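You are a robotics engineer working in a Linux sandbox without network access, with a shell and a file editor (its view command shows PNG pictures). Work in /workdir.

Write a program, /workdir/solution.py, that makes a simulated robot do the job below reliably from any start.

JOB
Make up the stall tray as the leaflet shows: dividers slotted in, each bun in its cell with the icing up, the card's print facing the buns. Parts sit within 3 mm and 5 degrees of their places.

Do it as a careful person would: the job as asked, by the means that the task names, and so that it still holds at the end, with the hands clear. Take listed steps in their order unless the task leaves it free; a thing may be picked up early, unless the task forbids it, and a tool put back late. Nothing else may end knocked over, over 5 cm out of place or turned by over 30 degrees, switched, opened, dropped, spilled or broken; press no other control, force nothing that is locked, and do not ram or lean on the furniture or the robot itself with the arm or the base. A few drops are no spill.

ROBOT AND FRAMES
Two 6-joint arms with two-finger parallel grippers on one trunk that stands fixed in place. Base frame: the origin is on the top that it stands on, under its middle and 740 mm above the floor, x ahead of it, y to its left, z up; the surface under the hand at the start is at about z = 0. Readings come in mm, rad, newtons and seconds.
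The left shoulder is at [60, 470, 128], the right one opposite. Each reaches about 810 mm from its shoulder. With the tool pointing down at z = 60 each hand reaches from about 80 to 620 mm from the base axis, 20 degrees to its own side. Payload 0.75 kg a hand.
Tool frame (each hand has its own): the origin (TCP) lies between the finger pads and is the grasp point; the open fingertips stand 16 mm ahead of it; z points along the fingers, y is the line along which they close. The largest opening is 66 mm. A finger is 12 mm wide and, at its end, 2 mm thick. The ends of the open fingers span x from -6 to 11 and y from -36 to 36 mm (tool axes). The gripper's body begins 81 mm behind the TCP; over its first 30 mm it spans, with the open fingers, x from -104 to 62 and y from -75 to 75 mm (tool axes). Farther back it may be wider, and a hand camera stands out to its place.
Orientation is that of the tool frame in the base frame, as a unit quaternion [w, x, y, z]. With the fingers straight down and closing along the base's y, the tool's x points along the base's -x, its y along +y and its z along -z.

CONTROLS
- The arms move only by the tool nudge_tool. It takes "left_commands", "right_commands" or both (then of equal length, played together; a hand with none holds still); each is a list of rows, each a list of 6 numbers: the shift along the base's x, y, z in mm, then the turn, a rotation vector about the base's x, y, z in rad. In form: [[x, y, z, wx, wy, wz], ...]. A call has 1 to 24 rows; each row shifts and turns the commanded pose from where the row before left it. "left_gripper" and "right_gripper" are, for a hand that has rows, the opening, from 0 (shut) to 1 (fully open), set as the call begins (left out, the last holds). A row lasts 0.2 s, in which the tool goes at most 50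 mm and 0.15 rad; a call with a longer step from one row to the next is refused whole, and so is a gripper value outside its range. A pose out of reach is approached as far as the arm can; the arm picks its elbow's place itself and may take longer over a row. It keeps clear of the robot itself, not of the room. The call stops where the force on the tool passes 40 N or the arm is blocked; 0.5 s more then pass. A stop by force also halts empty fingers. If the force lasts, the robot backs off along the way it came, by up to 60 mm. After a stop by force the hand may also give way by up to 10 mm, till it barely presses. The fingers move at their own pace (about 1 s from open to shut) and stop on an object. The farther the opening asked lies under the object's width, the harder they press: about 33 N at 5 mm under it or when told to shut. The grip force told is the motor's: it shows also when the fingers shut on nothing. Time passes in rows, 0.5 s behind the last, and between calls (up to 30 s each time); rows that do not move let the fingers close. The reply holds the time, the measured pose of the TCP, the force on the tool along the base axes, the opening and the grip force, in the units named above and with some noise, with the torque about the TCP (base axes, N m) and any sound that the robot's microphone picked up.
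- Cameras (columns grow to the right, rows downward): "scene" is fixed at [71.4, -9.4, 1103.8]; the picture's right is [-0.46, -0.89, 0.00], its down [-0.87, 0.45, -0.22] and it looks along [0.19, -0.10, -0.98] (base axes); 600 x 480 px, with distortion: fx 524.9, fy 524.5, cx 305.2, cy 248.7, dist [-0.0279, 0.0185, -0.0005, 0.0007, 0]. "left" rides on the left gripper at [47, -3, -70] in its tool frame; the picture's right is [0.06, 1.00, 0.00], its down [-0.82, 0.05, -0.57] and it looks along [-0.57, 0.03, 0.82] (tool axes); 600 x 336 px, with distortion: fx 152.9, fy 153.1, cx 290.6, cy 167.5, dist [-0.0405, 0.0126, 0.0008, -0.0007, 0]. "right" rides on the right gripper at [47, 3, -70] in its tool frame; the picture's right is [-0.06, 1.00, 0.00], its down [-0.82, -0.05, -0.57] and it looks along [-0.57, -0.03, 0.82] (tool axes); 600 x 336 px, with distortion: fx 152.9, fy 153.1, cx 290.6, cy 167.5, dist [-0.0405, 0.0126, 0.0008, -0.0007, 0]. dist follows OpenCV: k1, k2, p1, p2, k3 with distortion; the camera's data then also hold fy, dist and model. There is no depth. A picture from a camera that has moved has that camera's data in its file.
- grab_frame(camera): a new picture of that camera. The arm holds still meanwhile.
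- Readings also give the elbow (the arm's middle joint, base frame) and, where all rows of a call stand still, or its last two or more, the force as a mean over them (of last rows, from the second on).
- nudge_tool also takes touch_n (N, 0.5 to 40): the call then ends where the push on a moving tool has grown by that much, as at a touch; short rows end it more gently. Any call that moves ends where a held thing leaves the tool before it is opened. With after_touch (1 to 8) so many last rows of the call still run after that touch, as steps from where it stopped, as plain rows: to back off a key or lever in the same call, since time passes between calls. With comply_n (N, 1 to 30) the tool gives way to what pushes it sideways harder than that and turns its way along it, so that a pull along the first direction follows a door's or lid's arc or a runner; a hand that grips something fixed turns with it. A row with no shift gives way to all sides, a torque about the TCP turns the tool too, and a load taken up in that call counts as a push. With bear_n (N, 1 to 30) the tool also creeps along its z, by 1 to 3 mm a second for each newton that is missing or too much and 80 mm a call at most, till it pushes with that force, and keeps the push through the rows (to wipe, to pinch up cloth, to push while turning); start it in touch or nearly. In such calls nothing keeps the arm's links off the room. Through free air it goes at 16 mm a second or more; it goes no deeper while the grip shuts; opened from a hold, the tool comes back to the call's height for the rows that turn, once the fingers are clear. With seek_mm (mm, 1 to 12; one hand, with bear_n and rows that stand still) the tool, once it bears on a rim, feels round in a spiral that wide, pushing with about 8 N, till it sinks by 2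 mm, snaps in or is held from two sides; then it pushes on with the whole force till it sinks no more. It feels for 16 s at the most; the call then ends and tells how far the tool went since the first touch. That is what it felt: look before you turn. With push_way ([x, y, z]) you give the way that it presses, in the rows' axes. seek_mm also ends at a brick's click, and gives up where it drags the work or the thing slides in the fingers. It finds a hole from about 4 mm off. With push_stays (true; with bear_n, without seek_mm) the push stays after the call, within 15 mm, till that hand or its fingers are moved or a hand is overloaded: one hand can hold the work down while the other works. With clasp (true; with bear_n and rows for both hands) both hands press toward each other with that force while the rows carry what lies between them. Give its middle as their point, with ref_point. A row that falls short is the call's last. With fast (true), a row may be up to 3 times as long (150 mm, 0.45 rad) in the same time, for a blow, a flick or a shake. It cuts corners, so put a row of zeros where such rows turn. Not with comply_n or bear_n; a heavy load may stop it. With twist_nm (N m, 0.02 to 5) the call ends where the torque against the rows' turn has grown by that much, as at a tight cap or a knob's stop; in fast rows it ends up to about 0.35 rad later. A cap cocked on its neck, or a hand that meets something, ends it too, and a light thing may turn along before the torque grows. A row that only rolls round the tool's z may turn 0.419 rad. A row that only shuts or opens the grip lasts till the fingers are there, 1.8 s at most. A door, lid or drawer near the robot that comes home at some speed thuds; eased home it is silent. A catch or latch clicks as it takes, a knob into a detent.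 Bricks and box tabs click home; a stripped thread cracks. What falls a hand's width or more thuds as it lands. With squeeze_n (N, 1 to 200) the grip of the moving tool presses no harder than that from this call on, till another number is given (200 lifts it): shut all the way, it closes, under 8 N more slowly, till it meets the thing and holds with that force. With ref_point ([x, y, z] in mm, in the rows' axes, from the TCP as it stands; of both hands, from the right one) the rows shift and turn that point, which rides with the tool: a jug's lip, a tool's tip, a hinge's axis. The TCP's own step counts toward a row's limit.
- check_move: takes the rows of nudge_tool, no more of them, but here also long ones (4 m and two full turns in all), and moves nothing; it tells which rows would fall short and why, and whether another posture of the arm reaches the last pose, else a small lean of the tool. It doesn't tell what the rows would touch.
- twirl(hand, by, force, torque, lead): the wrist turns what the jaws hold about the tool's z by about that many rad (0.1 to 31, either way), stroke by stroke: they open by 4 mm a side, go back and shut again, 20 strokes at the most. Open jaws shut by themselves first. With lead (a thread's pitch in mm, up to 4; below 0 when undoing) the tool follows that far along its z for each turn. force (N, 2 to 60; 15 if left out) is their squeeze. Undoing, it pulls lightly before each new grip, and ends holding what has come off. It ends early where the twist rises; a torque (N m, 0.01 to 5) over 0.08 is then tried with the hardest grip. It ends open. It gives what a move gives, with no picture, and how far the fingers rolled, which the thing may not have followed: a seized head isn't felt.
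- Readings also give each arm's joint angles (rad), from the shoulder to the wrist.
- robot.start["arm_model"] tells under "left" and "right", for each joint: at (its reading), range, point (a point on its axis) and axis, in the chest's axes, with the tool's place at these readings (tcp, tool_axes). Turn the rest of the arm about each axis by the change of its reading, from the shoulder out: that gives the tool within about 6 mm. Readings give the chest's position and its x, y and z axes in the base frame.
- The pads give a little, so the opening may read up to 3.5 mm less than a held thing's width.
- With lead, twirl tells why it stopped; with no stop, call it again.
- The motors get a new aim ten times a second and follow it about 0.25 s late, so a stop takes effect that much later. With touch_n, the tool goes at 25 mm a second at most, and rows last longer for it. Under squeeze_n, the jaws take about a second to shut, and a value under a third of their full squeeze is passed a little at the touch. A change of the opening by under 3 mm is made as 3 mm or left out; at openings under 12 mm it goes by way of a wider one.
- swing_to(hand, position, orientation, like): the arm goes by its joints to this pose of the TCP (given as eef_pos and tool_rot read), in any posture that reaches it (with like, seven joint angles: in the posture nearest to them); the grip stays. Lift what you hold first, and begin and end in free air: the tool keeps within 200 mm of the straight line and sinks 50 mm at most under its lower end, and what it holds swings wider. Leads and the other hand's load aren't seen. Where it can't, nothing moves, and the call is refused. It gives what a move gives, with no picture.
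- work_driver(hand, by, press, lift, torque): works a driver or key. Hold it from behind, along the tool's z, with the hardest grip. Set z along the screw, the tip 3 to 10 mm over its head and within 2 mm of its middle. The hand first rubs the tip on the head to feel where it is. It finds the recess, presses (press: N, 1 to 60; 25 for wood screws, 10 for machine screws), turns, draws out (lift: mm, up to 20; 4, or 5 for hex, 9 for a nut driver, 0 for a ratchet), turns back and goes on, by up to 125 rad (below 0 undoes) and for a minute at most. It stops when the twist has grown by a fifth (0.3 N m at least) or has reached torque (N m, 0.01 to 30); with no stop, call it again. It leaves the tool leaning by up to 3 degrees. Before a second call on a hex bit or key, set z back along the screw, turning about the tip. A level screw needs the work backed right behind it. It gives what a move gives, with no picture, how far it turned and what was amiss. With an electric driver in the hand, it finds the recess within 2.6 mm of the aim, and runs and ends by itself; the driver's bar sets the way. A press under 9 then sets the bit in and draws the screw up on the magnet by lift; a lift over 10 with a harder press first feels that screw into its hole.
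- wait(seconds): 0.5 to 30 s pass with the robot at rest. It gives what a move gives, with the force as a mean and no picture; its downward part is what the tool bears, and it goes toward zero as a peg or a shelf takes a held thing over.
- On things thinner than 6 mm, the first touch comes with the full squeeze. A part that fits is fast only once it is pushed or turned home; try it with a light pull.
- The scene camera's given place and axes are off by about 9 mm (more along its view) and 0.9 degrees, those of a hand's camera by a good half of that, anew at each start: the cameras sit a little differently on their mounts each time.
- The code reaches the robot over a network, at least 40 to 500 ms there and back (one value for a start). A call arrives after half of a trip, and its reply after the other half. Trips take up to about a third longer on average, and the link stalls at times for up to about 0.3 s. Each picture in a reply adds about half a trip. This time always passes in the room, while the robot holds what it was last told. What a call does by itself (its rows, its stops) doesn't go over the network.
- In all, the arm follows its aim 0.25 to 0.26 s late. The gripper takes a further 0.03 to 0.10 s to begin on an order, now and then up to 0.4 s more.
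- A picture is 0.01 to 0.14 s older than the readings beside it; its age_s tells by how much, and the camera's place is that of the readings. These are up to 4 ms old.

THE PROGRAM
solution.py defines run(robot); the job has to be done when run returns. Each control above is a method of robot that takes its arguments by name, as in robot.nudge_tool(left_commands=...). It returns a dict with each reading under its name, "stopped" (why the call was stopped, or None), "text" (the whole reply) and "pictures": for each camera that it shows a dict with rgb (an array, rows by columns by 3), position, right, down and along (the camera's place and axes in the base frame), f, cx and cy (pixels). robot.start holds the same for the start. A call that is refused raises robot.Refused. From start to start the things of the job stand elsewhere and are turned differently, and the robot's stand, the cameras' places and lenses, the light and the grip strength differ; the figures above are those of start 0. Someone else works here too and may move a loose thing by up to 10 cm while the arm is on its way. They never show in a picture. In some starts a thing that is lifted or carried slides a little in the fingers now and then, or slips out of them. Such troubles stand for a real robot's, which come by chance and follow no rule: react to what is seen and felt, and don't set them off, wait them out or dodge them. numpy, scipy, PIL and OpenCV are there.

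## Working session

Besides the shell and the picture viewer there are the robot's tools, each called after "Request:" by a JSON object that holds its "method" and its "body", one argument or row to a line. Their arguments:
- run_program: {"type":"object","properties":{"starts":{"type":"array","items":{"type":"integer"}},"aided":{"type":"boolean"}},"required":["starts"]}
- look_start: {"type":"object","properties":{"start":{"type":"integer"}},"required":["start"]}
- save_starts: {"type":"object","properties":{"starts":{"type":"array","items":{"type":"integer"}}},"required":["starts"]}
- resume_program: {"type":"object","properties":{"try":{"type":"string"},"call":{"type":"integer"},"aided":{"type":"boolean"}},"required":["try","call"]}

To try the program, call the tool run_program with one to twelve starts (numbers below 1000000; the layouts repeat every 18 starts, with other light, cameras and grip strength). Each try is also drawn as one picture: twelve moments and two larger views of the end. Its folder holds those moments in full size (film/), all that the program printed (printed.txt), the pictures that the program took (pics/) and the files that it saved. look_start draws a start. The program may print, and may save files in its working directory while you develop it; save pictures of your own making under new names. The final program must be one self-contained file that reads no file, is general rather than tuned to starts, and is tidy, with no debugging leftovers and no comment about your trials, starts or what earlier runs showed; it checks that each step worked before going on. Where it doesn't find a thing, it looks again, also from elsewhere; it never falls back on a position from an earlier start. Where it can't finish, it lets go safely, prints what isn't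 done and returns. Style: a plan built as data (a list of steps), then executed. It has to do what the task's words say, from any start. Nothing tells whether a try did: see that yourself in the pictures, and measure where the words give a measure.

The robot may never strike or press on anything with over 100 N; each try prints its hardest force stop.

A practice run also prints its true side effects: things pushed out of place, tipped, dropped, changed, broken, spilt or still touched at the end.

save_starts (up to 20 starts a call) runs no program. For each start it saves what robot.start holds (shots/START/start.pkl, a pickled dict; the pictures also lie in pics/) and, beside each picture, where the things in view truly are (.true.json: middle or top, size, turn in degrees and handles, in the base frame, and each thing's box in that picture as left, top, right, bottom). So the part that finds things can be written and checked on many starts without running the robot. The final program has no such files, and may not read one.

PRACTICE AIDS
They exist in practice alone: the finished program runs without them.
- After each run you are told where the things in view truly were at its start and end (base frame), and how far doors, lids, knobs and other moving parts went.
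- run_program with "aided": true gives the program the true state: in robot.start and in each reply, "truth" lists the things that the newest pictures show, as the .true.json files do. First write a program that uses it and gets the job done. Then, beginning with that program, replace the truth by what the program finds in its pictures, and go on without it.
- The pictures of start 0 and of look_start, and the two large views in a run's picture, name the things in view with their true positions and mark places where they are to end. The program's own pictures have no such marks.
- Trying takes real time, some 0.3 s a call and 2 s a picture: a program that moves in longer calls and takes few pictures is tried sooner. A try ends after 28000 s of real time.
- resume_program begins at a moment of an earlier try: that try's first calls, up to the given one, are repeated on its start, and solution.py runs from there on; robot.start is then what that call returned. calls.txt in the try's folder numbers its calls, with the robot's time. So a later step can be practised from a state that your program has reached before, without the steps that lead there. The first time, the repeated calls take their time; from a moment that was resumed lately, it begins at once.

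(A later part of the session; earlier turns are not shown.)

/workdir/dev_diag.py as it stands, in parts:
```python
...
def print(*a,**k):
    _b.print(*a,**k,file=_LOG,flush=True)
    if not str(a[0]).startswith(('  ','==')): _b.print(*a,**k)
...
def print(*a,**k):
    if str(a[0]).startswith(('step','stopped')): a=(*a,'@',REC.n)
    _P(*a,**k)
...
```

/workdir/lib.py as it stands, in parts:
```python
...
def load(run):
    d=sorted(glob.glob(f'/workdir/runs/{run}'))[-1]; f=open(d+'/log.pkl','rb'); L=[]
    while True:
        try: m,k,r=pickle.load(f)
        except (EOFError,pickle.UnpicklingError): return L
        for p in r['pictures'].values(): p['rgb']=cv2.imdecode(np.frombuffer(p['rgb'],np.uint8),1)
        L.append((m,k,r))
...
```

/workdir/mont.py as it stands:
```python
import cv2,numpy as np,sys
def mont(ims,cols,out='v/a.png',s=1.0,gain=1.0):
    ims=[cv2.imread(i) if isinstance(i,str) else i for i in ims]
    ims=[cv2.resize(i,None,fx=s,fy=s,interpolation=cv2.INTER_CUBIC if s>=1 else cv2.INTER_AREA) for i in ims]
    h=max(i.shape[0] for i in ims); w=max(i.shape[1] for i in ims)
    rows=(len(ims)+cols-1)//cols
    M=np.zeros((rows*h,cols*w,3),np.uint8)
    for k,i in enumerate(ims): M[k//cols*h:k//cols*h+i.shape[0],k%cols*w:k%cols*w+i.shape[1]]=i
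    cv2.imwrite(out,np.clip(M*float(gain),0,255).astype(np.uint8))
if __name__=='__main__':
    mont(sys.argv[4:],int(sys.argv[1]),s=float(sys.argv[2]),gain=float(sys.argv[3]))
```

Request:
{"method": "run_program", "body": {
  "starts": [1,3,6,9,14,8,2,7],
  "aided": true
}}

```text
start 1: the program ran to its end; ended at 1088 s after 456 calls; force stops 0; side effects: none; picture: runs/013_start1/film.png
truly, at the start (base frame, mm): wooden stall tray middle [355.0, 31.0, 14.0], turned 179.0 degrees; long divider middle [301.0, 312.0, 17.0], turned -10.0 degrees; short divider middle [225.0, 285.0, 17.0], turned -10.0 degrees; short divider middle [217.0, 246.0, 17.0], turned -10.0 degrees; short divider middle [210.0, 207.0, 17.0], turned -10.0 degrees; stall card middle [375.0, 218.0, 41.0], turned -10.0 degrees; strawberry bun middle [530.0, -394.0, 19.0], turned 35.0 degrees; vanilla bun middle [208.0, -442.0, 19.0], turned 59.0 degrees; pandan bun middle [391.0, -255.0, 19.0], turned 22.0 degrees; chocolate bun middle [142.0, -205.0, 19.0], turned -80.0 degrees; pandan bun middle [261.0, -228.0, 19.0], turned -125.0 degrees; chocolate bun middle [336.0, -476.0, 19.0], turned -106.0 degrees; strawberry bun middle [357.0, -162.0, 19.0], turned 101.0 degrees; vanilla bun middle [481.0, -301.0, 19.0], turned 95.0 degrees; divider stand middle [290.0, 253.0, 12.0], turned -100.0 degrees; leaflet middle [638.0, -32.0, 133.0], turned -89.0 degrees
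truly, at the end (base frame, mm): wooden stall tray middle [369.0, 26.0, 14.0], turned 177.0 degrees; long divider middle [369.0, 35.0, 17.0], turned -3.0 degrees; short divider middle [297.0, 38.0, 17.0], turned -93.0 degrees; short divider middle [369.0, 34.0, 17.0], turned -93.0 degrees; short divider middle [441.0, 30.0, 17.0], turned -94.0 degrees; stall card middle [364.0, -49.0, 41.0], turned 177.0 degrees; strawberry bun middle [335.0, 72.0, 25.0], turned 64.0 degrees; vanilla bun middle [264.0, 76.0, 25.0], turned -93.0 degrees; pandan bun middle [331.0, 1.0, 25.0], turned 116.0 degrees; chocolate bun middle [259.0, 3.0, 25.0], turned -115.0 degrees; pandan bun middle [479.0, 65.0, 25.0], turned -19.0 degrees; chocolate bun middle [406.0, 69.0, 25.0], turned 13.0 degrees; strawberry bun middle [475.0, -8.0, 25.0], turned 102.0 degrees; vanilla bun middle [404.0, -5.0, 25.0], turned -25.0 degrees; rod guide middle [300.0, 470.0, 8.0], turned -90.0 degrees; thumb nut middle [235.0, 555.0, 11.0], turned -90.0 degrees
lost after survey ['chocolate bun', 'chocolate bun'] leaflets 1 card yaw 0.0
step 5: the card does not go into its slots @ 167
step 8: the pandan bun or its neighbour has been moved @ 257
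step 11: the chocolate bun is not found @ 362
JUDGE True lo1.1 sh0.4 sh0.4 sh0.6 ca1.1 st0.5 va1.3 pa1.2 ch1.0 pa0.7 ch1.6 st0.4 va0.7
the tray is made up
calls 456 robot time 1087.5 real 1213 cpu 198

start 3: the program ran to its end; ended at 393 s after 149 calls; force stops 7, the hardest at 40 N; side effects: bt short2 is still touched; picture: runs/013_start3/film.png
truly, at the start (base frame, mm): wooden stall tray middle [425.0, 56.0, 14.0], turned -87.0 degrees; long divider middle [431.0, 418.0, 17.0], turned -8.0 degrees; short divider middle [356.0, 387.0, 17.0], turned -8.0 degrees; short divider middle [351.0, 348.0, 17.0], turned -8.0 degrees; short divider middle [345.0, 308.0, 17.0], turned -8.0 degrees; stall card middle [509.0, 326.0, 41.0], turned -8.0 degrees; strawberry bun middle [436.0, -354.0, 19.0], turned 126.0 degrees; vanilla bun middle [470.0, -217.0, 19.0], turned -61.0 degrees; pandan bun middle [270.0, -292.0, 19.0], turned 151.0 degrees; chocolate bun middle [159.0, 11.0, 19.0], turned -149.0 degrees; pandan bun middle [609.0, -274.0, 19.0], turned 4.0 degrees; chocolate bun middle [401.0, -456.0, 19.0], turned 8.0 degrees; strawberry bun middle [355.0, -176.0, 19.0], turned -172.0 degrees; vanilla bun middle [206.0, -101.0, 19.0], turned -170.0 degrees; leaflet middle [636.0, 33.0, 133.0], turned -89.0 degrees; divider stand middle [423.0, 358.0, 12.0], turned -98.0 degrees
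truly, at the end (base frame, mm): wooden stall tray middle [426.0, 58.0, 14.0], turned -88.0 degrees; long divider middle [418.0, 58.0, 17.0], turned 92.0 degrees; short divider middle [356.0, 387.0, 17.0], turned -8.0 degrees; short divider middle [351.0, 347.0, 17.0], turned -8.0 degrees; short divider middle [346.0, 467.0, 123.0], turned 0.0 degrees; stall card middle [509.0, 326.0, 41.0], turned -8.0 degrees; strawberry bun middle [436.0, -354.0, 19.0], turned 126.0 degrees; vanilla bun middle [470.0, -217.0, 19.0], turned -61.0 degrees; pandan bun middle [270.0, -292.0, 19.0], turned 151.0 degrees; chocolate bun middle [159.0, 11.0, 19.0], turned -149.0 degrees; pandan bun middle [609.0, -274.0, 19.0], turned 4.0 degrees; chocolate bun middle [401.0, -456.0, 19.0], turned 8.0 degrees; strawberry bun middle [355.0, -176.0, 19.0], turned -172.0 degrees; vanilla bun middle [206.0, -101.0, 19.0], turned -170.0 degrees; rod guide middle [300.0, 570.0, 8.0], turned -90.0 degrees; divider stand middle [423.0, 358.0, 12.0], turned -98.0 degrees
lost after survey [] leaflets 1 card yaw 0.0
step 2: the short divider does not go into its slots @ 75
step 2: the left arm was stopped: stopped in row 17 (left hand): the force on the tool passed its limit at 40 N (the readings are from after the stop); the commanded pose is now the measured one @ 84
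step 2: the left arm was stopped: stopped in row 15 (left hand): the force on the tool passed its limit at 40 N (the readings are from after the stop); the commanded pose is now the measured one @ 94
step 2: the left arm was stopped: stopped in row 16 (left hand): the force on the tool passed its limit at 40 N (the readings are from after the stop); the commanded pose is now the measured one @ 104
step 2: the left arm was stopped: stopped in row 14 (left hand): the force on the tool passed its limit at 40 N (the readings are from after the stop); the commanded pose is now the measured one @ 114
step 2: the left arm was stopped: stopped in row 16 (left hand): the force on the tool passed its limit at 40 N (the readings are from after the stop); the commanded pose is now the measured one @ 124
step 2: the left arm was stopped: stopped in row 16 (left hand): the force on the tool passed its limit at 40 N (the readings are from after the stop); the commanded pose is now the measured one @ 134
step 2: the left arm was stopped: stopped in row 16 (left hand): the force on the tool passed its limit at 40 N (the readings are from after the stop); the commanded pose is now the measured one @ 144
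stopped: step 2 did not work @ 144
JUDGE False lo0.3 sh226.7 sh296.9 sh367.9 ca265.5 st355.9 va312.5 pa334.5 ch304.8 pa469.1 ch236.3 st198.6 va185.8
not done: short divider (step 2), short divider (step 3), short divider (step 4), card (step 5), strawberry bun (step 6), vanilla bun (step 7), pandan bun (step 8), chocolate bun (step 9), pandan bun (step 10), chocolate bun (step 11), strawberry bun (step 12), vanilla bun (step 13)
calls 149 robot time 392.7 real 423 cpu 55

start 6: the program ran to its end; ended at 834 s after 311 calls; force stops 0; side effects: none; picture: runs/013_start6/film.png
truly, at the start (base frame, mm): wooden stall tray middle [294.0, -130.0, 14.0], turned -167.0 degrees; long divider middle [391.0, 212.0, 17.0], turned 7.0 degrees; short divider middle [326.0, 164.0, 17.0], turned 7.0 degrees; short divider middle [331.0, 124.0, 17.0], turned 7.0 degrees; short divider middle [335.0, 85.0, 17.0], turned 7.0 degrees; stall card middle [490.0, 143.0, 41.0], turned 7.0 degrees; strawberry bun middle [446.0, -555.0, 19.0], turned 100.0 degrees; vanilla bun middle [325.0, -469.0, 19.0], turned 129.0 degrees; pandan bun middle [251.0, -340.0, 19.0], turned -150.0 degrees; chocolate bun middle [218.0, -456.0, 19.0], turned 129.0 degrees; pandan bun middle [160.0, -627.0, 19.0], turned 44.0 degrees; chocolate bun middle [274.0, -647.0, 19.0], turned -142.0 degrees; strawberry bun middle [449.0, -360.0, 19.0], turned -145.0 degrees; vanilla bun middle [635.0, -445.0, 19.0], turned -138.0 degrees; piston middle [375.0, 440.0, 44.0], turned -90.0 degrees; nozzle middle [450.0, 440.0, 34.0], turned -90.0 degrees
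truly, at the end (base frame, mm): wooden stall tray middle [294.0, -130.0, 14.0], turned -167.0 degrees; long divider middle [147.0, 24.0, 11.0], turned 61.0 degrees; short divider middle [326.0, 164.0, 17.0], turned 7.0 degrees; short divider middle [331.0, 124.0, 17.0], turned 7.0 degrees; short divider middle [335.0, 85.0, 17.0], turned 7.0 degrees; stall card middle [490.0, 143.0, 41.0], turned 7.0 degrees; strawberry bun middle [446.0, -555.0, 19.0], turned 100.0 degrees; vanilla bun middle [325.0, -469.0, 19.0], turned 129.0 degrees; pandan bun middle [251.0, -340.0, 19.0], turned -150.0 degrees; chocolate bun middle [218.0, -456.0, 19.0], turned 129.0 degrees; pandan bun middle [160.0, -627.0, 19.0], turned 44.0 degrees; chocolate bun middle [274.0, -647.0, 19.0], turned -142.0 degrees; strawberry bun middle [449.0, -360.0, 19.0], turned -145.0 degrees; vanilla bun middle [635.0, -445.0, 19.0], turned -138.0 degrees; thumb nut middle [235.0, 455.0, 11.0], turned -90.0 degrees; thumb nut middle [235.0, 515.0, 11.0], turned -90.0 degrees
lost after survey ['chocolate bun'] leaflets 1 card yaw 0.0
step 1: the right arm was stopped: stopped in row 10 (right hand): the held thing left the tool; the commanded pose is now the measured one @ 48
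step 1: the long divider is not found @ 86
step 1: the long divider is not found @ 123
step 1: the long divider is not found @ 160
step 1: the long divider is not found @ 197
step 1: the long divider is not found @ 234
step 1: the long divider is not found @ 271
step 1: the long divider is not found @ 308
stopped: step 1 did not work @ 308
JUDGE False lo206.1 sh193.0 sh211.6 sh250.3 ca390.1 st231.2 va320.0 pa175.3 ch275.4 pa309.8 ch390.4 st331.9 va386.3
not done: long divider (step 1), short divider (step 2), short divider (step 3), short divider (step 4), card (step 5), strawberry bun (step 6), vanilla bun (step 7), pandan bun (step 8), chocolate bun (step 9), pandan bun (step 10), chocolate bun (step 11), strawberry bun (step 12), vanilla bun (step 13)
calls 311 robot time 833.3 real 734 cpu 152

start 9: the program ran to its end; ended at 940 s after 343 calls; force stops 0; side effects: none; picture: runs/013_start9/film.png
truly, at the start (base frame, mm): wooden stall tray middle [367.0, -43.0, 14.0], turned -82.0 degrees; long divider middle [417.0, 325.0, 17.0], turned -15.0 degrees; short divider middle [339.0, 305.0, 17.0], turned -15.0 degrees; short divider middle [328.0, 266.0, 17.0], turned -15.0 degrees; short divider middle [318.0, 228.0, 17.0], turned -15.0 degrees; stall card middle [483.0, 224.0, 41.0], turned -15.0 degrees; strawberry bun middle [282.0, -486.0, 19.0], turned -164.0 degrees; vanilla bun middle [402.0, -267.0, 19.0], turned -51.0 degrees; pandan bun middle [76.0, -161.0, 19.0], turned 51.0 degrees; chocolate bun middle [133.0, -43.0, 19.0], turned 53.0 degrees; pandan bun middle [526.0, -377.0, 19.0], turned -117.0 degrees; chocolate bun middle [181.0, -218.0, 19.0], turned 141.0 degrees; strawberry bun middle [386.0, -422.0,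 19.0], turned -69.0 degrees; vanilla bun middle [281.0, -269.0, 19.0], turned 87.0 degrees; nozzle middle [400.0, 470.0, 34.0], turned -90.0 degrees; piston middle [325.0, 475.0, 44.0], turned -90.0 degrees
truly, at the end (base frame, mm): wooden stall tray middle [368.0, -31.0, 14.0], turned -80.0 degrees; long divider middle [360.0, -33.0, 17.0], turned 100.0 degrees; short divider middle [372.0, -104.0, 17.0], turned 9.0 degrees; short divider middle [360.0, -33.0, 17.0], turned 10.0 degrees; short divider middle [348.0, 38.0, 17.0], turned 10.0 degrees; stall card middle [442.0, -18.0, 41.0], turned -80.0 degrees; strawberry bun middle [331.0, -74.0, 25.0], turned -119.0 degrees; vanilla bun middle [389.0, 10.0, 25.0], turned -36.0 degrees; pandan bun middle [307.0, 68.0, 25.0], turned 6.0 degrees; chocolate bun middle [318.0, -4.0, 25.0], turned 99.0 degrees; pandan bun middle [402.0, -62.0, 25.0], turned -86.0 degrees; chocolate bun middle [414.0, -134.0, 25.0], turned 129.0 degrees; strawberry bun middle [378.0, 81.0, 25.0], turned -174.0 degrees; vanilla bun middle [343.0, -144.0, 25.0], turned 102.0 degrees; piston middle [325.0, 475.0, 44.0], turned -90.0 degrees; rod guide middle [250.0, 470.0, 8.0], turned -90.0 degrees
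lost after survey [] leaflets 2 card yaw 0.0
JUDGE True lo0.6 sh0.6 sh0.6 sh0.9 ca0.4 st1.4 va0.8 pa0.4 ch1.5 pa1.1 ch0.9 st0.1 va1.1
the tray is made up
calls 343 robot time 939.0 real 922 cpu 95

start 14: the program ran to its end; ended at 838 s after 309 calls; force stops 0; side effects: bt short0 is still touched; picture: runs/013_start14/film.png
truly, at the start (base frame, mm): wooden stall tray middle [428.0, -33.0, 14.0], turned -89.0 degrees; long divider middle [340.0, 374.0, 17.0], turned 0.0 degrees; short divider middle [270.0, 333.0, 17.0], turned 0.0 degrees; short divider middle [271.0, 293.0, 17.0], turned 0.0 degrees; short divider middle [271.0, 253.0, 17.0], turned 0.0 degrees; stall card middle [431.0, 294.0, 41.0], turned 0.0 degrees; strawberry bun middle [435.0, -451.0, 19.0], turned -176.0 degrees; vanilla bun middle [248.0, -232.0, 19.0], turned -38.0 degrees; pandan bun middle [169.0, -46.0, 19.0], turned 63.0 degrees; chocolate bun middle [96.0, -214.0, 19.0], turned 174.0 degrees; pandan bun middle [474.0, -368.0, 19.0], turned 97.0 degrees; chocolate bun middle [229.0, -420.0, 19.0], turned -74.0 degrees; strawberry bun middle [347.0, -293.0, 19.0], turned -114.0 degrees; vanilla bun middle [493.0, -261.0, 19.0], turned 179.0 degrees; divider stand middle [341.0, 314.0, 12.0], turned -90.0 degrees; leaflet middle [645.0, -36.0, 133.0], turned -91.0 degrees
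truly, at the end (base frame, mm): wooden stall tray middle [417.0, -26.0, 14.0], turned -89.0 degrees; long divider middle [410.0, -26.0, 17.0], turned 91.0 degrees; short divider middle [293.0, 469.0, 137.0], turned -1.0 degrees; short divider middle [410.0, -27.0, 17.0], turned 1.0 degrees; short divider middle [408.0, 46.0, 17.0], turned 1.0 degrees; stall card middle [430.0, 296.0, 41.0], turned 0.0 degrees; strawberry bun middle [435.0, -451.0, 19.0], turned -176.0 degrees; vanilla bun middle [248.0, -232.0, 19.0], turned -38.0 degrees; pandan bun middle [169.0, -46.0, 19.0], turned 63.0 degrees; chocolate bun middle [96.0, -214.0, 19.0], turned 174.0 degrees; pandan bun middle [474.0, -368.0, 19.0], turned 97.0 degrees; chocolate bun middle [229.0, -420.0, 19.0], turned -74.0 degrees; strawberry bun middle [347.0, -293.0, 19.0], turned -114.0 degrees; vanilla bun middle [493.0, -261.0, 19.0], turned 179.0 degrees; piston middle [375.0, 525.0, 44.0], turned -90.0 degrees; rod guide middle [300.0, 520.0, 8.0], turned -90.0 degrees
lost after survey [] leaflets 1 card yaw 0.0
step 3: the short divider does not go into its slots @ 94
step 4: the short divider is not where it was @ 142
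step 4: the short divider is not where it was @ 165
step 4: the short divider is not where it was @ 188
step 4: the short divider is not where it was @ 211
step 4: the short divider is not where it was @ 234
step 4: the short divider is not where it was @ 257
step 4: the short divider is not where it was @ 280
step 4: the short divider is not where it was @ 303
stopped: step 4 did not work @ 303
JUDGE False lo1.0 sh0.3 sh1.3 sh71.1 ca326.7 st387.6 va275.9 pa277.1 ch360.0 pa238.9 ch355.3 st231.9 va160.0
not done: short divider (step 4), card (step 5), strawberry bun (step 6), vanilla bun (step 7), pandan bun (step 8), chocolate bun (step 9), pandan bun (step 10), chocolate bun (step 11), strawberry bun (step 12), vanilla bun (step 13)
calls 309 robot time 837.7 real 875 cpu 93

start 8: the program ran to its end; ended at 898 s after 328 calls; force stops 0; side effects: none; picture: runs/013_start8/film.png
truly, at the start (base frame, mm): wooden stall tray middle [378.0, -19.0, 14.0], turned -93.0 degrees; long divider middle [269.0, 303.0, 17.0], turned 3.0 degrees; short divider middle [201.0, 259.0, 17.0], turned 3.0 degrees; short divider middle [203.0, 219.0, 17.0], turned 3.0 degrees; short divider middle [205.0, 179.0, 17.0], turned 3.0 degrees; stall card middle [363.0, 228.0, 41.0], turned 3.0 degrees; strawberry bun middle [369.0, -514.0, 19.0], turned 150.0 degrees; vanilla bun middle [131.0, -248.0, 19.0], turned -10.0 degrees; pandan bun middle [195.0, -160.0, 19.0], turned -8.0 degrees; chocolate bun middle [173.0, -31.0, 19.0], turned 170.0 degrees; pandan bun middle [519.0, -312.0, 19.0], turned 80.0 degrees; chocolate bun middle [268.0, -300.0, 19.0], turned 156.0 degrees; strawberry bun middle [245.0, -405.0, 19.0], turned 131.0 degrees; vanilla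 bun middle [372.0, -253.0, 19.0], turned -27.0 degrees; divider stand middle [272.0, 243.0, 12.0], turned -87.0 degrees; leaflet middle [589.0, -30.0, 133.0], turned -90.0 degrees
truly, at the end (base frame, mm): wooden stall tray middle [373.0, -20.0, 14.0], turned -91.0 degrees; long divider middle [366.0, -20.0, 17.0], turned 89.0 degrees; short divider middle [364.0, -93.0, 17.0], turned -1.0 degrees; short divider middle [366.0, -20.0, 17.0], turned 179.0 degrees; short divider middle [367.0, 52.0, 17.0], turned 179.0 degrees; stall card middle [449.0, -23.0, 41.0], turned -91.0 degrees; strawberry bun middle [403.0, 87.0, 25.0], turned 45.0 degrees; vanilla bun middle [131.0, -248.0, 19.0], turned -10.0 degrees; pandan bun middle [400.0, -58.0, 25.0], turned -37.0 degrees; chocolate bun middle [173.0, -31.0, 19.0], turned 170.0 degrees; pandan bun middle [519.0, -312.0, 19.0], turned 80.0 degrees; chocolate bun middle [268.0, -300.0, 19.0], turned 156.0 degrees; strawberry bun middle [245.0, -405.0, 19.0], turned 131.0 degrees; vanilla bun middle [402.0, 14.0, 25.0], turned 168.0 degrees; piston middle [325.0, 525.0, 44.0], turned -90.0 degrees; rod guide middle [250.0, 520.0, 8.0], turned -90.0 degrees
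lost after survey ['strawberry bun'] leaflets 1 card yaw 0.0
step 9: no grip takes the chocolate bun to its cell @ 303
step 9: no grip takes the chocolate bun to its cell @ 307
step 9: no grip takes the chocolate bun to its cell @ 310
step 9: no grip takes the chocolate bun to its cell @ 313
step 9: no grip takes the chocolate bun to its cell @ 316
step 9: no grip takes the chocolate bun to its cell @ 319
step 9: no grip takes the chocolate bun to its cell @ 322
step 9: no grip takes the chocolate bun to its cell @ 325
stopped: step 9 did not work @ 325
JUDGE False lo1.0 sh0.8 sh1.0 sh1.2 ca1.8 st0.5 va1.6 pa1.6 ch216.0 pa162.2 ch163.9 st160.6 va159.8
not done: chocolate bun (step 9), pandan bun (step 10), chocolate bun (step 11), strawberry bun (step 12), vanilla bun (step 13)
calls 328 robot time 897.0 real 941 cpu 160

start 2: the program ran to its end; ended at 1015 s after 413 calls; force stops 0; side effects: none; picture: runs/013_start2/film.png
truly, at the start (base frame, mm): wooden stall tray middle [330.0, 16.0, 14.0], turned -89.0 degrees; long divider middle [386.0, 347.0, 17.0], turned 3.0 degrees; short divider middle [319.0, 303.0, 17.0], turned 3.0 degrees; short divider middle [321.0, 263.0, 17.0], turned 3.0 degrees; short divider middle [323.0, 223.0, 17.0], turned 3.0 degrees; stall card middle [481.0, 272.0, 41.0], turned 3.0 degrees; strawberry bun middle [528.0, -371.0, 19.0], turned -138.0 degrees; vanilla bun middle [129.0, -38.0, 19.0], turned 132.0 degrees; pandan bun middle [243.0, -257.0, 19.0], turned 97.0 degrees; chocolate bun middle [385.0, -307.0, 19.0], turned 173.0 degrees; pandan bun middle [324.0, -415.0, 19.0], turned -66.0 degrees; chocolate bun middle [195.0, -384.0, 19.0], turned 77.0 degrees; strawberry bun middle [381.0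, -221.0, 19.0], turned -154.0 degrees; vanilla bun middle [56.0, -170.0, 19.0], turned -135.0 degrees; leaflet middle [562.0, -45.0, 133.0], turned -89.0 degrees; divider stand middle [390.0, 287.0, 12.0], turned -87.0 degrees
truly, at the end (base frame, mm): wooden stall tray middle [333.0, 9.0, 14.0], turned -90.0 degrees; long divider middle [326.0, 9.0, 17.0], turned 90.0 degrees; short divider middle [326.0, -63.0, 17.0], turned -180.0 degrees; short divider middle [326.0, 9.0, 17.0], turned -180.0 degrees; short divider middle [325.0, 81.0, 17.0], turned 0.0 degrees; stall card middle [409.0, 9.0, 41.0], turned -90.0 degrees; strawberry bun middle [289.0, -29.0, 25.0], turned -109.0 degrees; vanilla bun middle [362.0, 45.0, 25.0], turned -168.0 degrees; pandan bun middle [361.0, -28.0, 25.0], turned 96.0 degrees; chocolate bun middle [362.0, -100.0, 25.0], turned -173.0 degrees; pandan bun middle [289.0, 117.0, 25.0], turned 120.0 degrees; chocolate bun middle [289.0, 44.0, 25.0], turned -90.0 degrees; strawberry bun middle [361.0, 117.0, 25.0], turned -19.0 degrees; vanilla bun middle [290.0, -100.0, 25.0], turned 180.0 degrees; piston middle [325.0, 525.0, 44.0], turned -90.0 degrees; rod guide middle [250.0, 520.0, 8.0], turned -90.0 degrees
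lost after survey [] leaflets 1 card yaw 0.0
step 10: the pandan bun is not where it was @ 276
JUDGE True lo1.0 sh0.0 sh1.0/1 sh1.0 ca0.5 st0.0 va1.0 pa1.0 ch1.4 pa0.0 ch1.0 st2.0 va1.4
the tray is made up
calls 413 robot time 1014.4 real 1090 cpu 167

start 7: the program ran to its end; ended at 1092 s after 437 calls; force stops 0; side effects: none; picture: runs/013_start7/film.png
truly, at the start (base frame, mm): wooden stall tray middle [412.0, 57.0, 14.0], turned -90.0 degrees; long divider middle [346.0, 424.0, 17.0], turned 6.0 degrees; short divider middle [280.0, 377.0, 17.0], turned 6.0 degrees; short divider middle [285.0, 338.0, 17.0], turned 6.0 degrees; short divider middle [289.0, 298.0, 17.0], turned 6.0 degrees; stall card middle [444.0, 354.0, 41.0], turned 6.0 degrees; strawberry bun middle [510.0, -427.0, 19.0], turned -68.0 degrees; vanilla bun middle [515.0, -299.0, 19.0], turned 51.0 degrees; pandan bun middle [110.0, -200.0, 19.0], turned -56.0 degrees; chocolate bun middle [282.0, -206.0, 19.0], turned 94.0 degrees; pandan bun middle [367.0, -184.0, 19.0], turned 63.0 degrees; chocolate bun middle [467.0, -208.0, 19.0], turned 178.0 degrees; strawberry bun middle [209.0, 114.0, 19.0], turned 173.0 degrees; vanilla bun middle [231.0, 28.0, 19.0], turned -30.0 degrees; leaflet middle [631.0, 49.0, 133.0], turned -88.0 degrees; divider stand middle [352.0, 365.0, 12.0], turned -84.0 degrees
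truly, at the end (base frame, mm): wooden stall tray middle [415.0, 51.0, 14.0], turned -90.0 degrees; long divider middle [408.0, 51.0, 17.0], turned 90.0 degrees; short divider middle [408.0, -21.0, 17.0], turned 0.0 degrees; short divider middle [408.0, 51.0, 17.0], turned 0.0 degrees; short divider middle [407.0, 123.0, 17.0], turned 0.0 degrees; stall card middle [491.0, 51.0, 41.0], turned -90.0 degrees; strawberry bun middle [370.0, 14.0, 25.0], turned -37.0 degrees; vanilla bun middle [370.0, -58.0, 25.0], turned 82.0 degrees; pandan bun middle [370.0, 157.0, 25.0], turned -9.0 degrees; chocolate bun middle [371.0, 86.0, 25.0], turned 79.0 degrees; pandan bun middle [443.0, 14.0, 25.0], turned 61.0 degrees; chocolate bun middle [444.0, -57.0, 25.0], turned -167.0 degrees; strawberry bun middle [443.0, 159.0, 25.0], turned -156.0 degrees; vanilla bun middle [443.0, 86.0, 25.0], turned -15.0 degrees; rod guide middle [300.0, 570.0, 8.0], turned -90.0 degrees; piston middle [375.0, 575.0, 44.0], turned -90.0 degrees
lost after survey [] leaflets 1 card yaw 0.0
JUDGE True lo1.0 sh0.0 sh1.0 sh1.0 ca0.5 st0.0 va1.0 pa1.0 ch1.0 pa2.2 ch1.0 st1.4 va1.4
the tray is made up
calls 437 robot time 1091.6 real 1151 cpu 152
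```

```bash
cd /workdir && sed -n '/== step 2/,$p' runs/013_start3/diag.txt | head -50 | cut -c1-220; head -24 runs/013_start6/diag.txt | cut -c1-260; cat > calls.py <<'E'
"""calls.py RUN a b [thing]: calls with tool readings and the truth of a thing"""
from lib import *
L=load(sys.argv[1])
for n in range(int(sys.argv[2]),int(sys.argv[3])+1):
    m,k,r=L[n]; side=next((s for s in ('left','right') if s+'_commands' in k),k.get('hand',k.get('camera')))
    o=[n,m[:5],side,{a:(len(b) if 'comm' in a else round(b,2)) for a,b in k.items() if 'comm' in a or 'grip' in a or 'squ' in a}]
    if side+'_eef_pos' in r: o+=[r[side+'_eef_pos'],'open',r[side+'_opening'],'F',r[side+'_wrist_force'],'t',r['time']]
    t=r.get('truth'); t=t.get('things',t) if isinstance(t,dict) else t
    if len(sys.argv)>4: o+=[(x['centre'],x['yaw'],x.get('tilt')) for x in t or [] if sys.argv[4] in x['name'] and (len(sys.argv)<6 or abs(x['centre'][2]-17)>1)]
    print(*o)
E
python3 calls.py 013_start3 76 86 short 1; python3 calls.py 013_start6 28 52 long
```

```text
== step 2 short divider stand t 104.9 call 44
     44 plan left +-30/+10 None left +-30/+10
     46 spot short divider stand [ 0.34 -0.1   0.04 -0.06  0.   -0.06]
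     48 spot short divider stand [-0.04 -0.17 -0.05 -0.39  0.02  0.01]
     52 took left open 3.9 slip [-3.52  0.33 -2.26  0.08  6.99 -0.21]
     55 seen [-73.32  -0.08 130.16] tilt 0.6 true-seen [ 0.   1.6 -6.2] tilt 5 [-3.9 -4.4  7.6]
     57 seen [-71.58   1.55  68.98] tilt 5.5 true-seen [-0.6  2.  -5. ] tilt 10 [-3.9 -4.7  7.7]
     59 seen [-71.35  -0.57  48.56] tilt 5.3 true-seen [ 0.1  2.1 -5.6] tilt 10 [-4.  -4.4  7.6]
     61 settle [ 0.6 -0.7 -0.7]
     62 stage 0 [-2.7 -0.7 -0.7 25.3 39.9] -> [-2.7 -0.   0.9 15.7 31.1]
     63 seen [-72.17   2.05  40.33] tilt 5.2 true-seen [-0.   1.5 -5.3] tilt 11 [-3.3 -4.4  8.2]
     65 stage 1 [-3.  -0.1  0.4 16.6 30.1] -> [ 1.2  0.3  0.6 15.2 19. ]
     66 seen [-71.53  -3.56  33.35] tilt 3.3 true-seen [ 0.2  3.  -5.3] tilt 7 [-5.5 -5.   6.5]
     68 stage 1 [ 2.9 -0.5 -0.4 12.  20.7] -> [ 0.9  0.8  0.7 15.9 19.7]
     69 seen [-72.08   2.14  37.1 ] tilt 1.2 true-seen [-0.2  0.4 -6.1] tilt 7 [-1.9 -3.1  6.8]
     70 settle [ 0.1  0.4 -2. ]
     71 stage 0 [-2.3  0.4 -0.2 24.1 38.5] -> [-1.6  0.9  1.6 17.  32.1]
     72 seen [-72.33  -0.1   41.09] tilt 5.9 true-seen [-0.9  1.6 -6.1] tilt 11 [-2.6 -3.1  6.6]
     74 stage 1 [-1.   0.1  0.5 16.6 31.7] -> [ 1.1 -0.2  0.3 15.1 18.4]
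     75 seen [-71.71  -3.84  32.68] tilt 3.2 true-seen [-0.6  3.4 -5.7] tilt 7 [-4.9 -3.6  4.9]
step 2: the short divider does not go into its slots @ 75
== step 2 short divider left t 187.4 call 79
     79 plan left +-30/+10 None left +-30/+10
  !! call 83 stopped in row 17 (left hand): the force on the tool passed its limit at 40 N (the readings are from after the stop); the commanded pose is now the measured one ["left joints allow a turn about the tool's z 
step 2: the left arm was stopped: stopped in row 17 (left hand): the force on the tool passed its limit at 40 N (the readings are from after the stop); the commanded pose is now the measured one @ 84
== step 2 short divider left t 216.5 call 89
     89 plan left +-30/+10 None left +-30/+10
  !! call 93 stopped in row 15 (left hand): the force on the tool passed its limit at 40 N (the readings are from after the stop); the commanded pose is now the measured one ["left joints allow a turn about the tool's z 
step 2: the left arm was stopped: stopped in row 15 (left hand): the force on the tool passed its limit at 40 N (the readings are from after the stop); the commanded pose is now the measured one @ 94
== step 2 short divider left t 246.8 call 99
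     99 plan left +-30/+10 None left +-30/+10
  !! call 103 stopped in row 16 (left hand): the force on the tool passed its limit at 40 N (the readings are from after the stop); the commanded pose is now the measured one ["left joints allow a turn about the tool's z
step 2: the left arm was stopped: stopped in row 16 (left hand): the force on the tool passed its limit at 40 N (the readings are from after the stop); the commanded pose is now the measured one @ 104
== step 2 short divider left t 275.8 call 109
     109 plan left +-30/+10 None left +-30/+10
  !! call 113 stopped in row 14 (left hand): the force on the tool passed its limit at 40 N (the readings are from after the stop); the commanded pose is now the measured one ["left joints allow a turn about the tool's z
step 2: the left arm was stopped: stopped in row 14 (left hand): the force on the tool passed its limit at 40 N (the readings are from after the stop); the commanded pose is now the measured one @ 114
== step 2 short divider left t 306.0 call 119
     119 plan left +-30/+10 None left +-30/+10
  !! call 123 stopped in row 16 (left hand): the force on the tool passed its limit at 40 N (the readings are from after the stop); the commanded pose is now the measured one ["left joints allow a turn about the tool's z
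step 2: the left arm was stopped: stopped in row 16 (left hand): the force on the tool passed its limit at 40 N (the readings are from after the stop); the commanded pose is now the measured one @ 124
== step 2 short divider left t 334.1 call 129
     129 plan left +-30/+10 None left +-30/+10
  !! call 133 stopped in row 16 (left hand): the force on the tool passed its limit at 40 N (the readings are from after the stop); the commanded pose is now the measured one ["left joints allow a turn about the tool's z
step 2: the left arm was stopped: stopped in row 16 (left hand): the force on the tool passed its limit at 40 N (the readings are from after the stop); the commanded pose is now the measured one @ 134
== step 2 short divider left t 362.8 call 139
     139 plan left +-30/+10 None left +-30/+10
  !! call 143 stopped in row 16 (left hand): the force on the tool passed its limit at 40 N (the readings are from after the stop); the commanded pose is now the measured one ["left joints allow a turn about the tool's z
step 2: the left arm was stopped: stopped in row 16 (left hand): the force on the tool passed its limit at 40 N (the readings are from after the stop); the commanded pose is now the measured one @ 144
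stopped: step 2 did not work @ 144
lost after survey ['chocolate bun'] leaflets 1 card yaw 0.0
== step 1 long divider stand t 28.8 call 11
     11 plan left ++40/+0 +-95/+30 right ++40/+0
     13 spot long divider stand [-0.76  0.04 -0.06  0.03  0.    0.02]
     15 spot long divider stand [ 0.18  0.29  0.05  0.62 -0.03 -0.02]
     19 took left open 4.1 slip [ 0.15  0.59 -0.95  0.88 -0.13 -0.34]
     41 stood [-0.32  7.05  0.    0.    0.    0.32] tip z 9.76594333943294
     46 regrip right at [145.14   7.4 ] open 4.1 slip [-1.46 -0.11  0.95  0.23 -0.3  -0.15]
  !! call 47 stopped in row 10 (right hand): the held thing left the tool; the commanded pose is now the measured one ["right joints allow a turn about the tool's z of: [2.618, -3.316]", 'stopped in row 10 (right hand): the held thing left the tool; the comman
step 1: the right arm was stopped: stopped in row 10 (right hand): the held thing left the tool; the commanded pose is now the measured one @ 48
step 1: the long divider is not found @ 86
step 1: the long divider is not found @ 123
step 1: the long divider is not found @ 160
step 1: the long divider is not found @ 197
step 1: the long divider is not found @ 234
step 1: the long divider is not found @ 271
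step 1: the long divider is not found @ 308
stopped: step 1 did not work @ 308
JUDGE False lo206.1 sh193.0 sh211.6 sh250.3 ca390.1 st231.2 va320.0 pa175.3 ch275.4 pa309.8 ch390.4 st331.9 va386.3
not done: long divider (step 1), short divider (step 2), short divider (step 3), short divider (step 4), card (step 5), strawberry bun (step 6), vanilla bun (step 7), pandan bun (step 8), chocolate bun (step 9), pandan bun (step 10), chocolate bun (step 11), s
calls 311 robot time 833.3 real 734 cpu 152
76 nudge left {'left_commands': 24} [378.2, 128.7, 134.9] open 3.9 F [-0.1, 0.9, -2.1] t 180.9 ([413.0, 130.0, 119.0], 3.0, 7)
77 nudge right {'right_commands': 8} [253.7, -481.0, 288.3] open 66.0 F [0.0, -0.1, 0.4] t 183.2 ([414.0, 129.0, 119.0], 3.0, 7)
78 nudge left {'left_commands': 16} [327.7, 460.6, 151.0] open 3.9 F [4.5, 0.4, 1.9] t 187.4 ([350.0, 465.0, 123.0], 0.0, 15)
79 grab_ scene {} ([350.0, 465.0, 123.0], 0.0, 15)
80 nudge left {'left_commands': 8} [328.1, 461.5, 158.8] open 3.9 F [-1.8, -0.2, -2.1] t 193.7 ([350.0, 466.0, 131.0], 0.0, 14)
81 nudge left {'left_commands': 13} [223.6, 227.6, 139.9] open 3.9 F [1.2, -2.5, -0.1] t 197.0 ([253.0, 211.0, 117.0], -40.0, 1)
82 nudge left {'left_commands': 9} [228.3, 226.1, 99.0] open 3.9 F [0.2, -1.1, 0.9] t 199.4 ([257.0, 209.0, 76.0], -40.0, 1)
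83 nudge left {'left_commands': 20} [199.8, 250.3, 30.6] open 3.9 F [-0.7, -0.4, 0.5] t 203.3 ([226.0, 231.0, 11.0], -40.0, 1)
84 swing left {} [199.9, 250.7, 30.6] open 3.9 F [-1.2, 2.7, 0.1] t 204.2 ([226.0, 231.0, 11.0], -40.0, 1)
85 nudge left {'left_commands': 14} [197.5, 248.6, 95.9] open 3.9 F [1.0, -1.2, -7.5] t 207.6 ([227.0, 231.0, 76.0], -40.0, 1)
86 nudge left {'left_commands': 13} [196.4, 246.0, 135.0] open 3.9 F [1.5, -3.2, -0.9] t 211.0 ([227.0, 229.0, 115.0], -40.0, 1)
28 nudge right {'right_commands': 9} [271.2, -16.0, 105.7] open 24.6 F [1.1, 0.0, -1.5] t 71.8 ([322.0, 70.0, 73.0], 60.0, 1)
29 grab_ right {} ([322.0, 70.0, 73.0], 60.0, 1)
30 nudge right {'right_commands': 11} [270.2, -12.0, 84.2] open 24.6 F [-3.2, -5.1, -1.4] t 75.9 ([322.0, 70.0, 73.0], 60.0, 1)
31 nudge right {'right_commands': 1, 'right_gripper': 0.0, 'squeeze_n': 200} [270.6, -12.2, 84.4] open 4.1 F [-2.2, -6.0, -0.5] t 77.4 ([322.0, 70.0, 74.0], 60.0, 1)
32 nudge left {'left_commands': 1, 'left_gripper': 0.36} [345.8, 106.4, 85.6] open 24.2 F [3.2, -4.6, 1.8] t 78.8 ([322.0, 70.0, 74.0], 60.0, 1)
33 nudge left {'left_commands': 9} [345.7, 106.8, 123.7] open 24.2 F [5.2, -7.9, 1.3] t 81.5 ([322.0, 70.0, 75.0], 60.0, 1)
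34 nudge left {'left_commands': 17} [253.1, 476.6, 290.2] open 24.2 F [1.2, -0.8, 2.3] t 85.8 ([322.0, 71.0, 75.0], 60.0, 1)
35 nudge right {'right_commands': 16} [274.1, -10.4, 216.2] open 4.1 F [2.0, 4.7, 1.2] t 90.4 ([324.0, 72.0, 205.0], 60.0, 1)
36 nudge right {'right_commands': 10} [134.9, 2.4, 221.3] open 4.1 F [0.4, 6.2, 2.0] t 93.3 ([185.0, 84.0, 209.0], 60.0, 1)
37 nudge right {'right_commands': 8} [135.4, 2.4, 199.2] open 4.1 F [0.2, 2.9, -0.1] t 95.8 ([185.0, 84.0, 187.0], 60.0, 1)
38 nudge right {'right_commands': 18} [97.4, -62.8, 102.7] open 4.1 F [0.2, 2.3, 4.9] t 100.2 ([148.0, 18.0, 90.0], 60.0, 1)
39 nudge right {'right_commands': 18} [84.8, -75.9, 21.9] open 4.1 F [-1.4, 1.0, 11.1] t 104.7 ([137.0, 6.0, 11.0], 60.0, 0)
40 nudge right {'right_commands': 4} [84.5, -75.9, 21.9] open 4.1 F [-0.5, 0.0, -2.3] t 106.3 ([137.0, 6.0, 11.0], 60.0, 1)
41 nudge right {'right_commands': 1, 'right_gripper': 0.15} [84.6, -76.0, 21.8] open 10.1 F [-1.3, 1.0, -1.1] t 107.6 ([137.0, 6.0, 11.0], 60.0, 0)
42 nudge right {'right_commands': 20} [127.8, -7.6, 19.7] open 10.1 F [-1.3, -10.8, 0.5] t 112.5 ([137.0, 6.0, 11.0], 60.0, 0)
43 nudge right {'right_commands': 20} [159.8, 47.8, 18.5] open 10.1 F [0.2, 1.8, -0.4] t 117.3 ([137.0, 6.0, 11.0], 60.0, 0)
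44 nudge right {'right_commands': 1, 'right_gripper': 0.0, 'squeeze_n': 200} [159.5, 48.6, 18.3] open 4.1 F [-1.3, -1.9, -0.2] t 118.7 ([136.0, 7.0, 11.0], 60.0, 0)
45 nudge right {'right_commands': 15} [159.9, 49.9, 61.6] open 4.1 F [0.8, 9.0, 2.1] t 122.6 ([136.0, 8.0, 54.0], 60.0, 0)
46 grab_ right {} ([136.0, 8.0, 54.0], 60.0, 0)
47 nudge right {'right_commands': 15} [161.1, 51.0, 173.1] open 0.0 F [0.4, 5.0, 0.8] t 126.5 ([147.0, 24.0, 11.0], 61.0, 0)
48 swing right {} [160.7, 49.9, 173.3] open 0.0 F [-1.1, -10.1, -5.5] t 127.5 ([147.0, 24.0, 11.0], 61.0, 0)
49 nudge left {'left_commands': 8} [253.2, 477.0, 290.5] open 24.2 F [1.4, -0.6, 1.3] t 130.0 ([147.0, 24.0, 11.0], 61.0, 0)
50 nudge right {'right_commands': 8} [161.0, 50.2, 173.1] open 0.0 F [0.6, 3.9, -1.0] t 132.4 ([147.0, 24.0, 11.0], 61.0, 0)
51 nudge right {'right_commands': 22} [255.8, -472.3, 291.4] open 0.0 F [2.2, 0.3, 5.2] t 137.8 ([147.0, 24.0, 11.0], 61.0, 0)
52 grab_ scene {} ([147.0, 24.0, 11.0], 61.0, 0)
```

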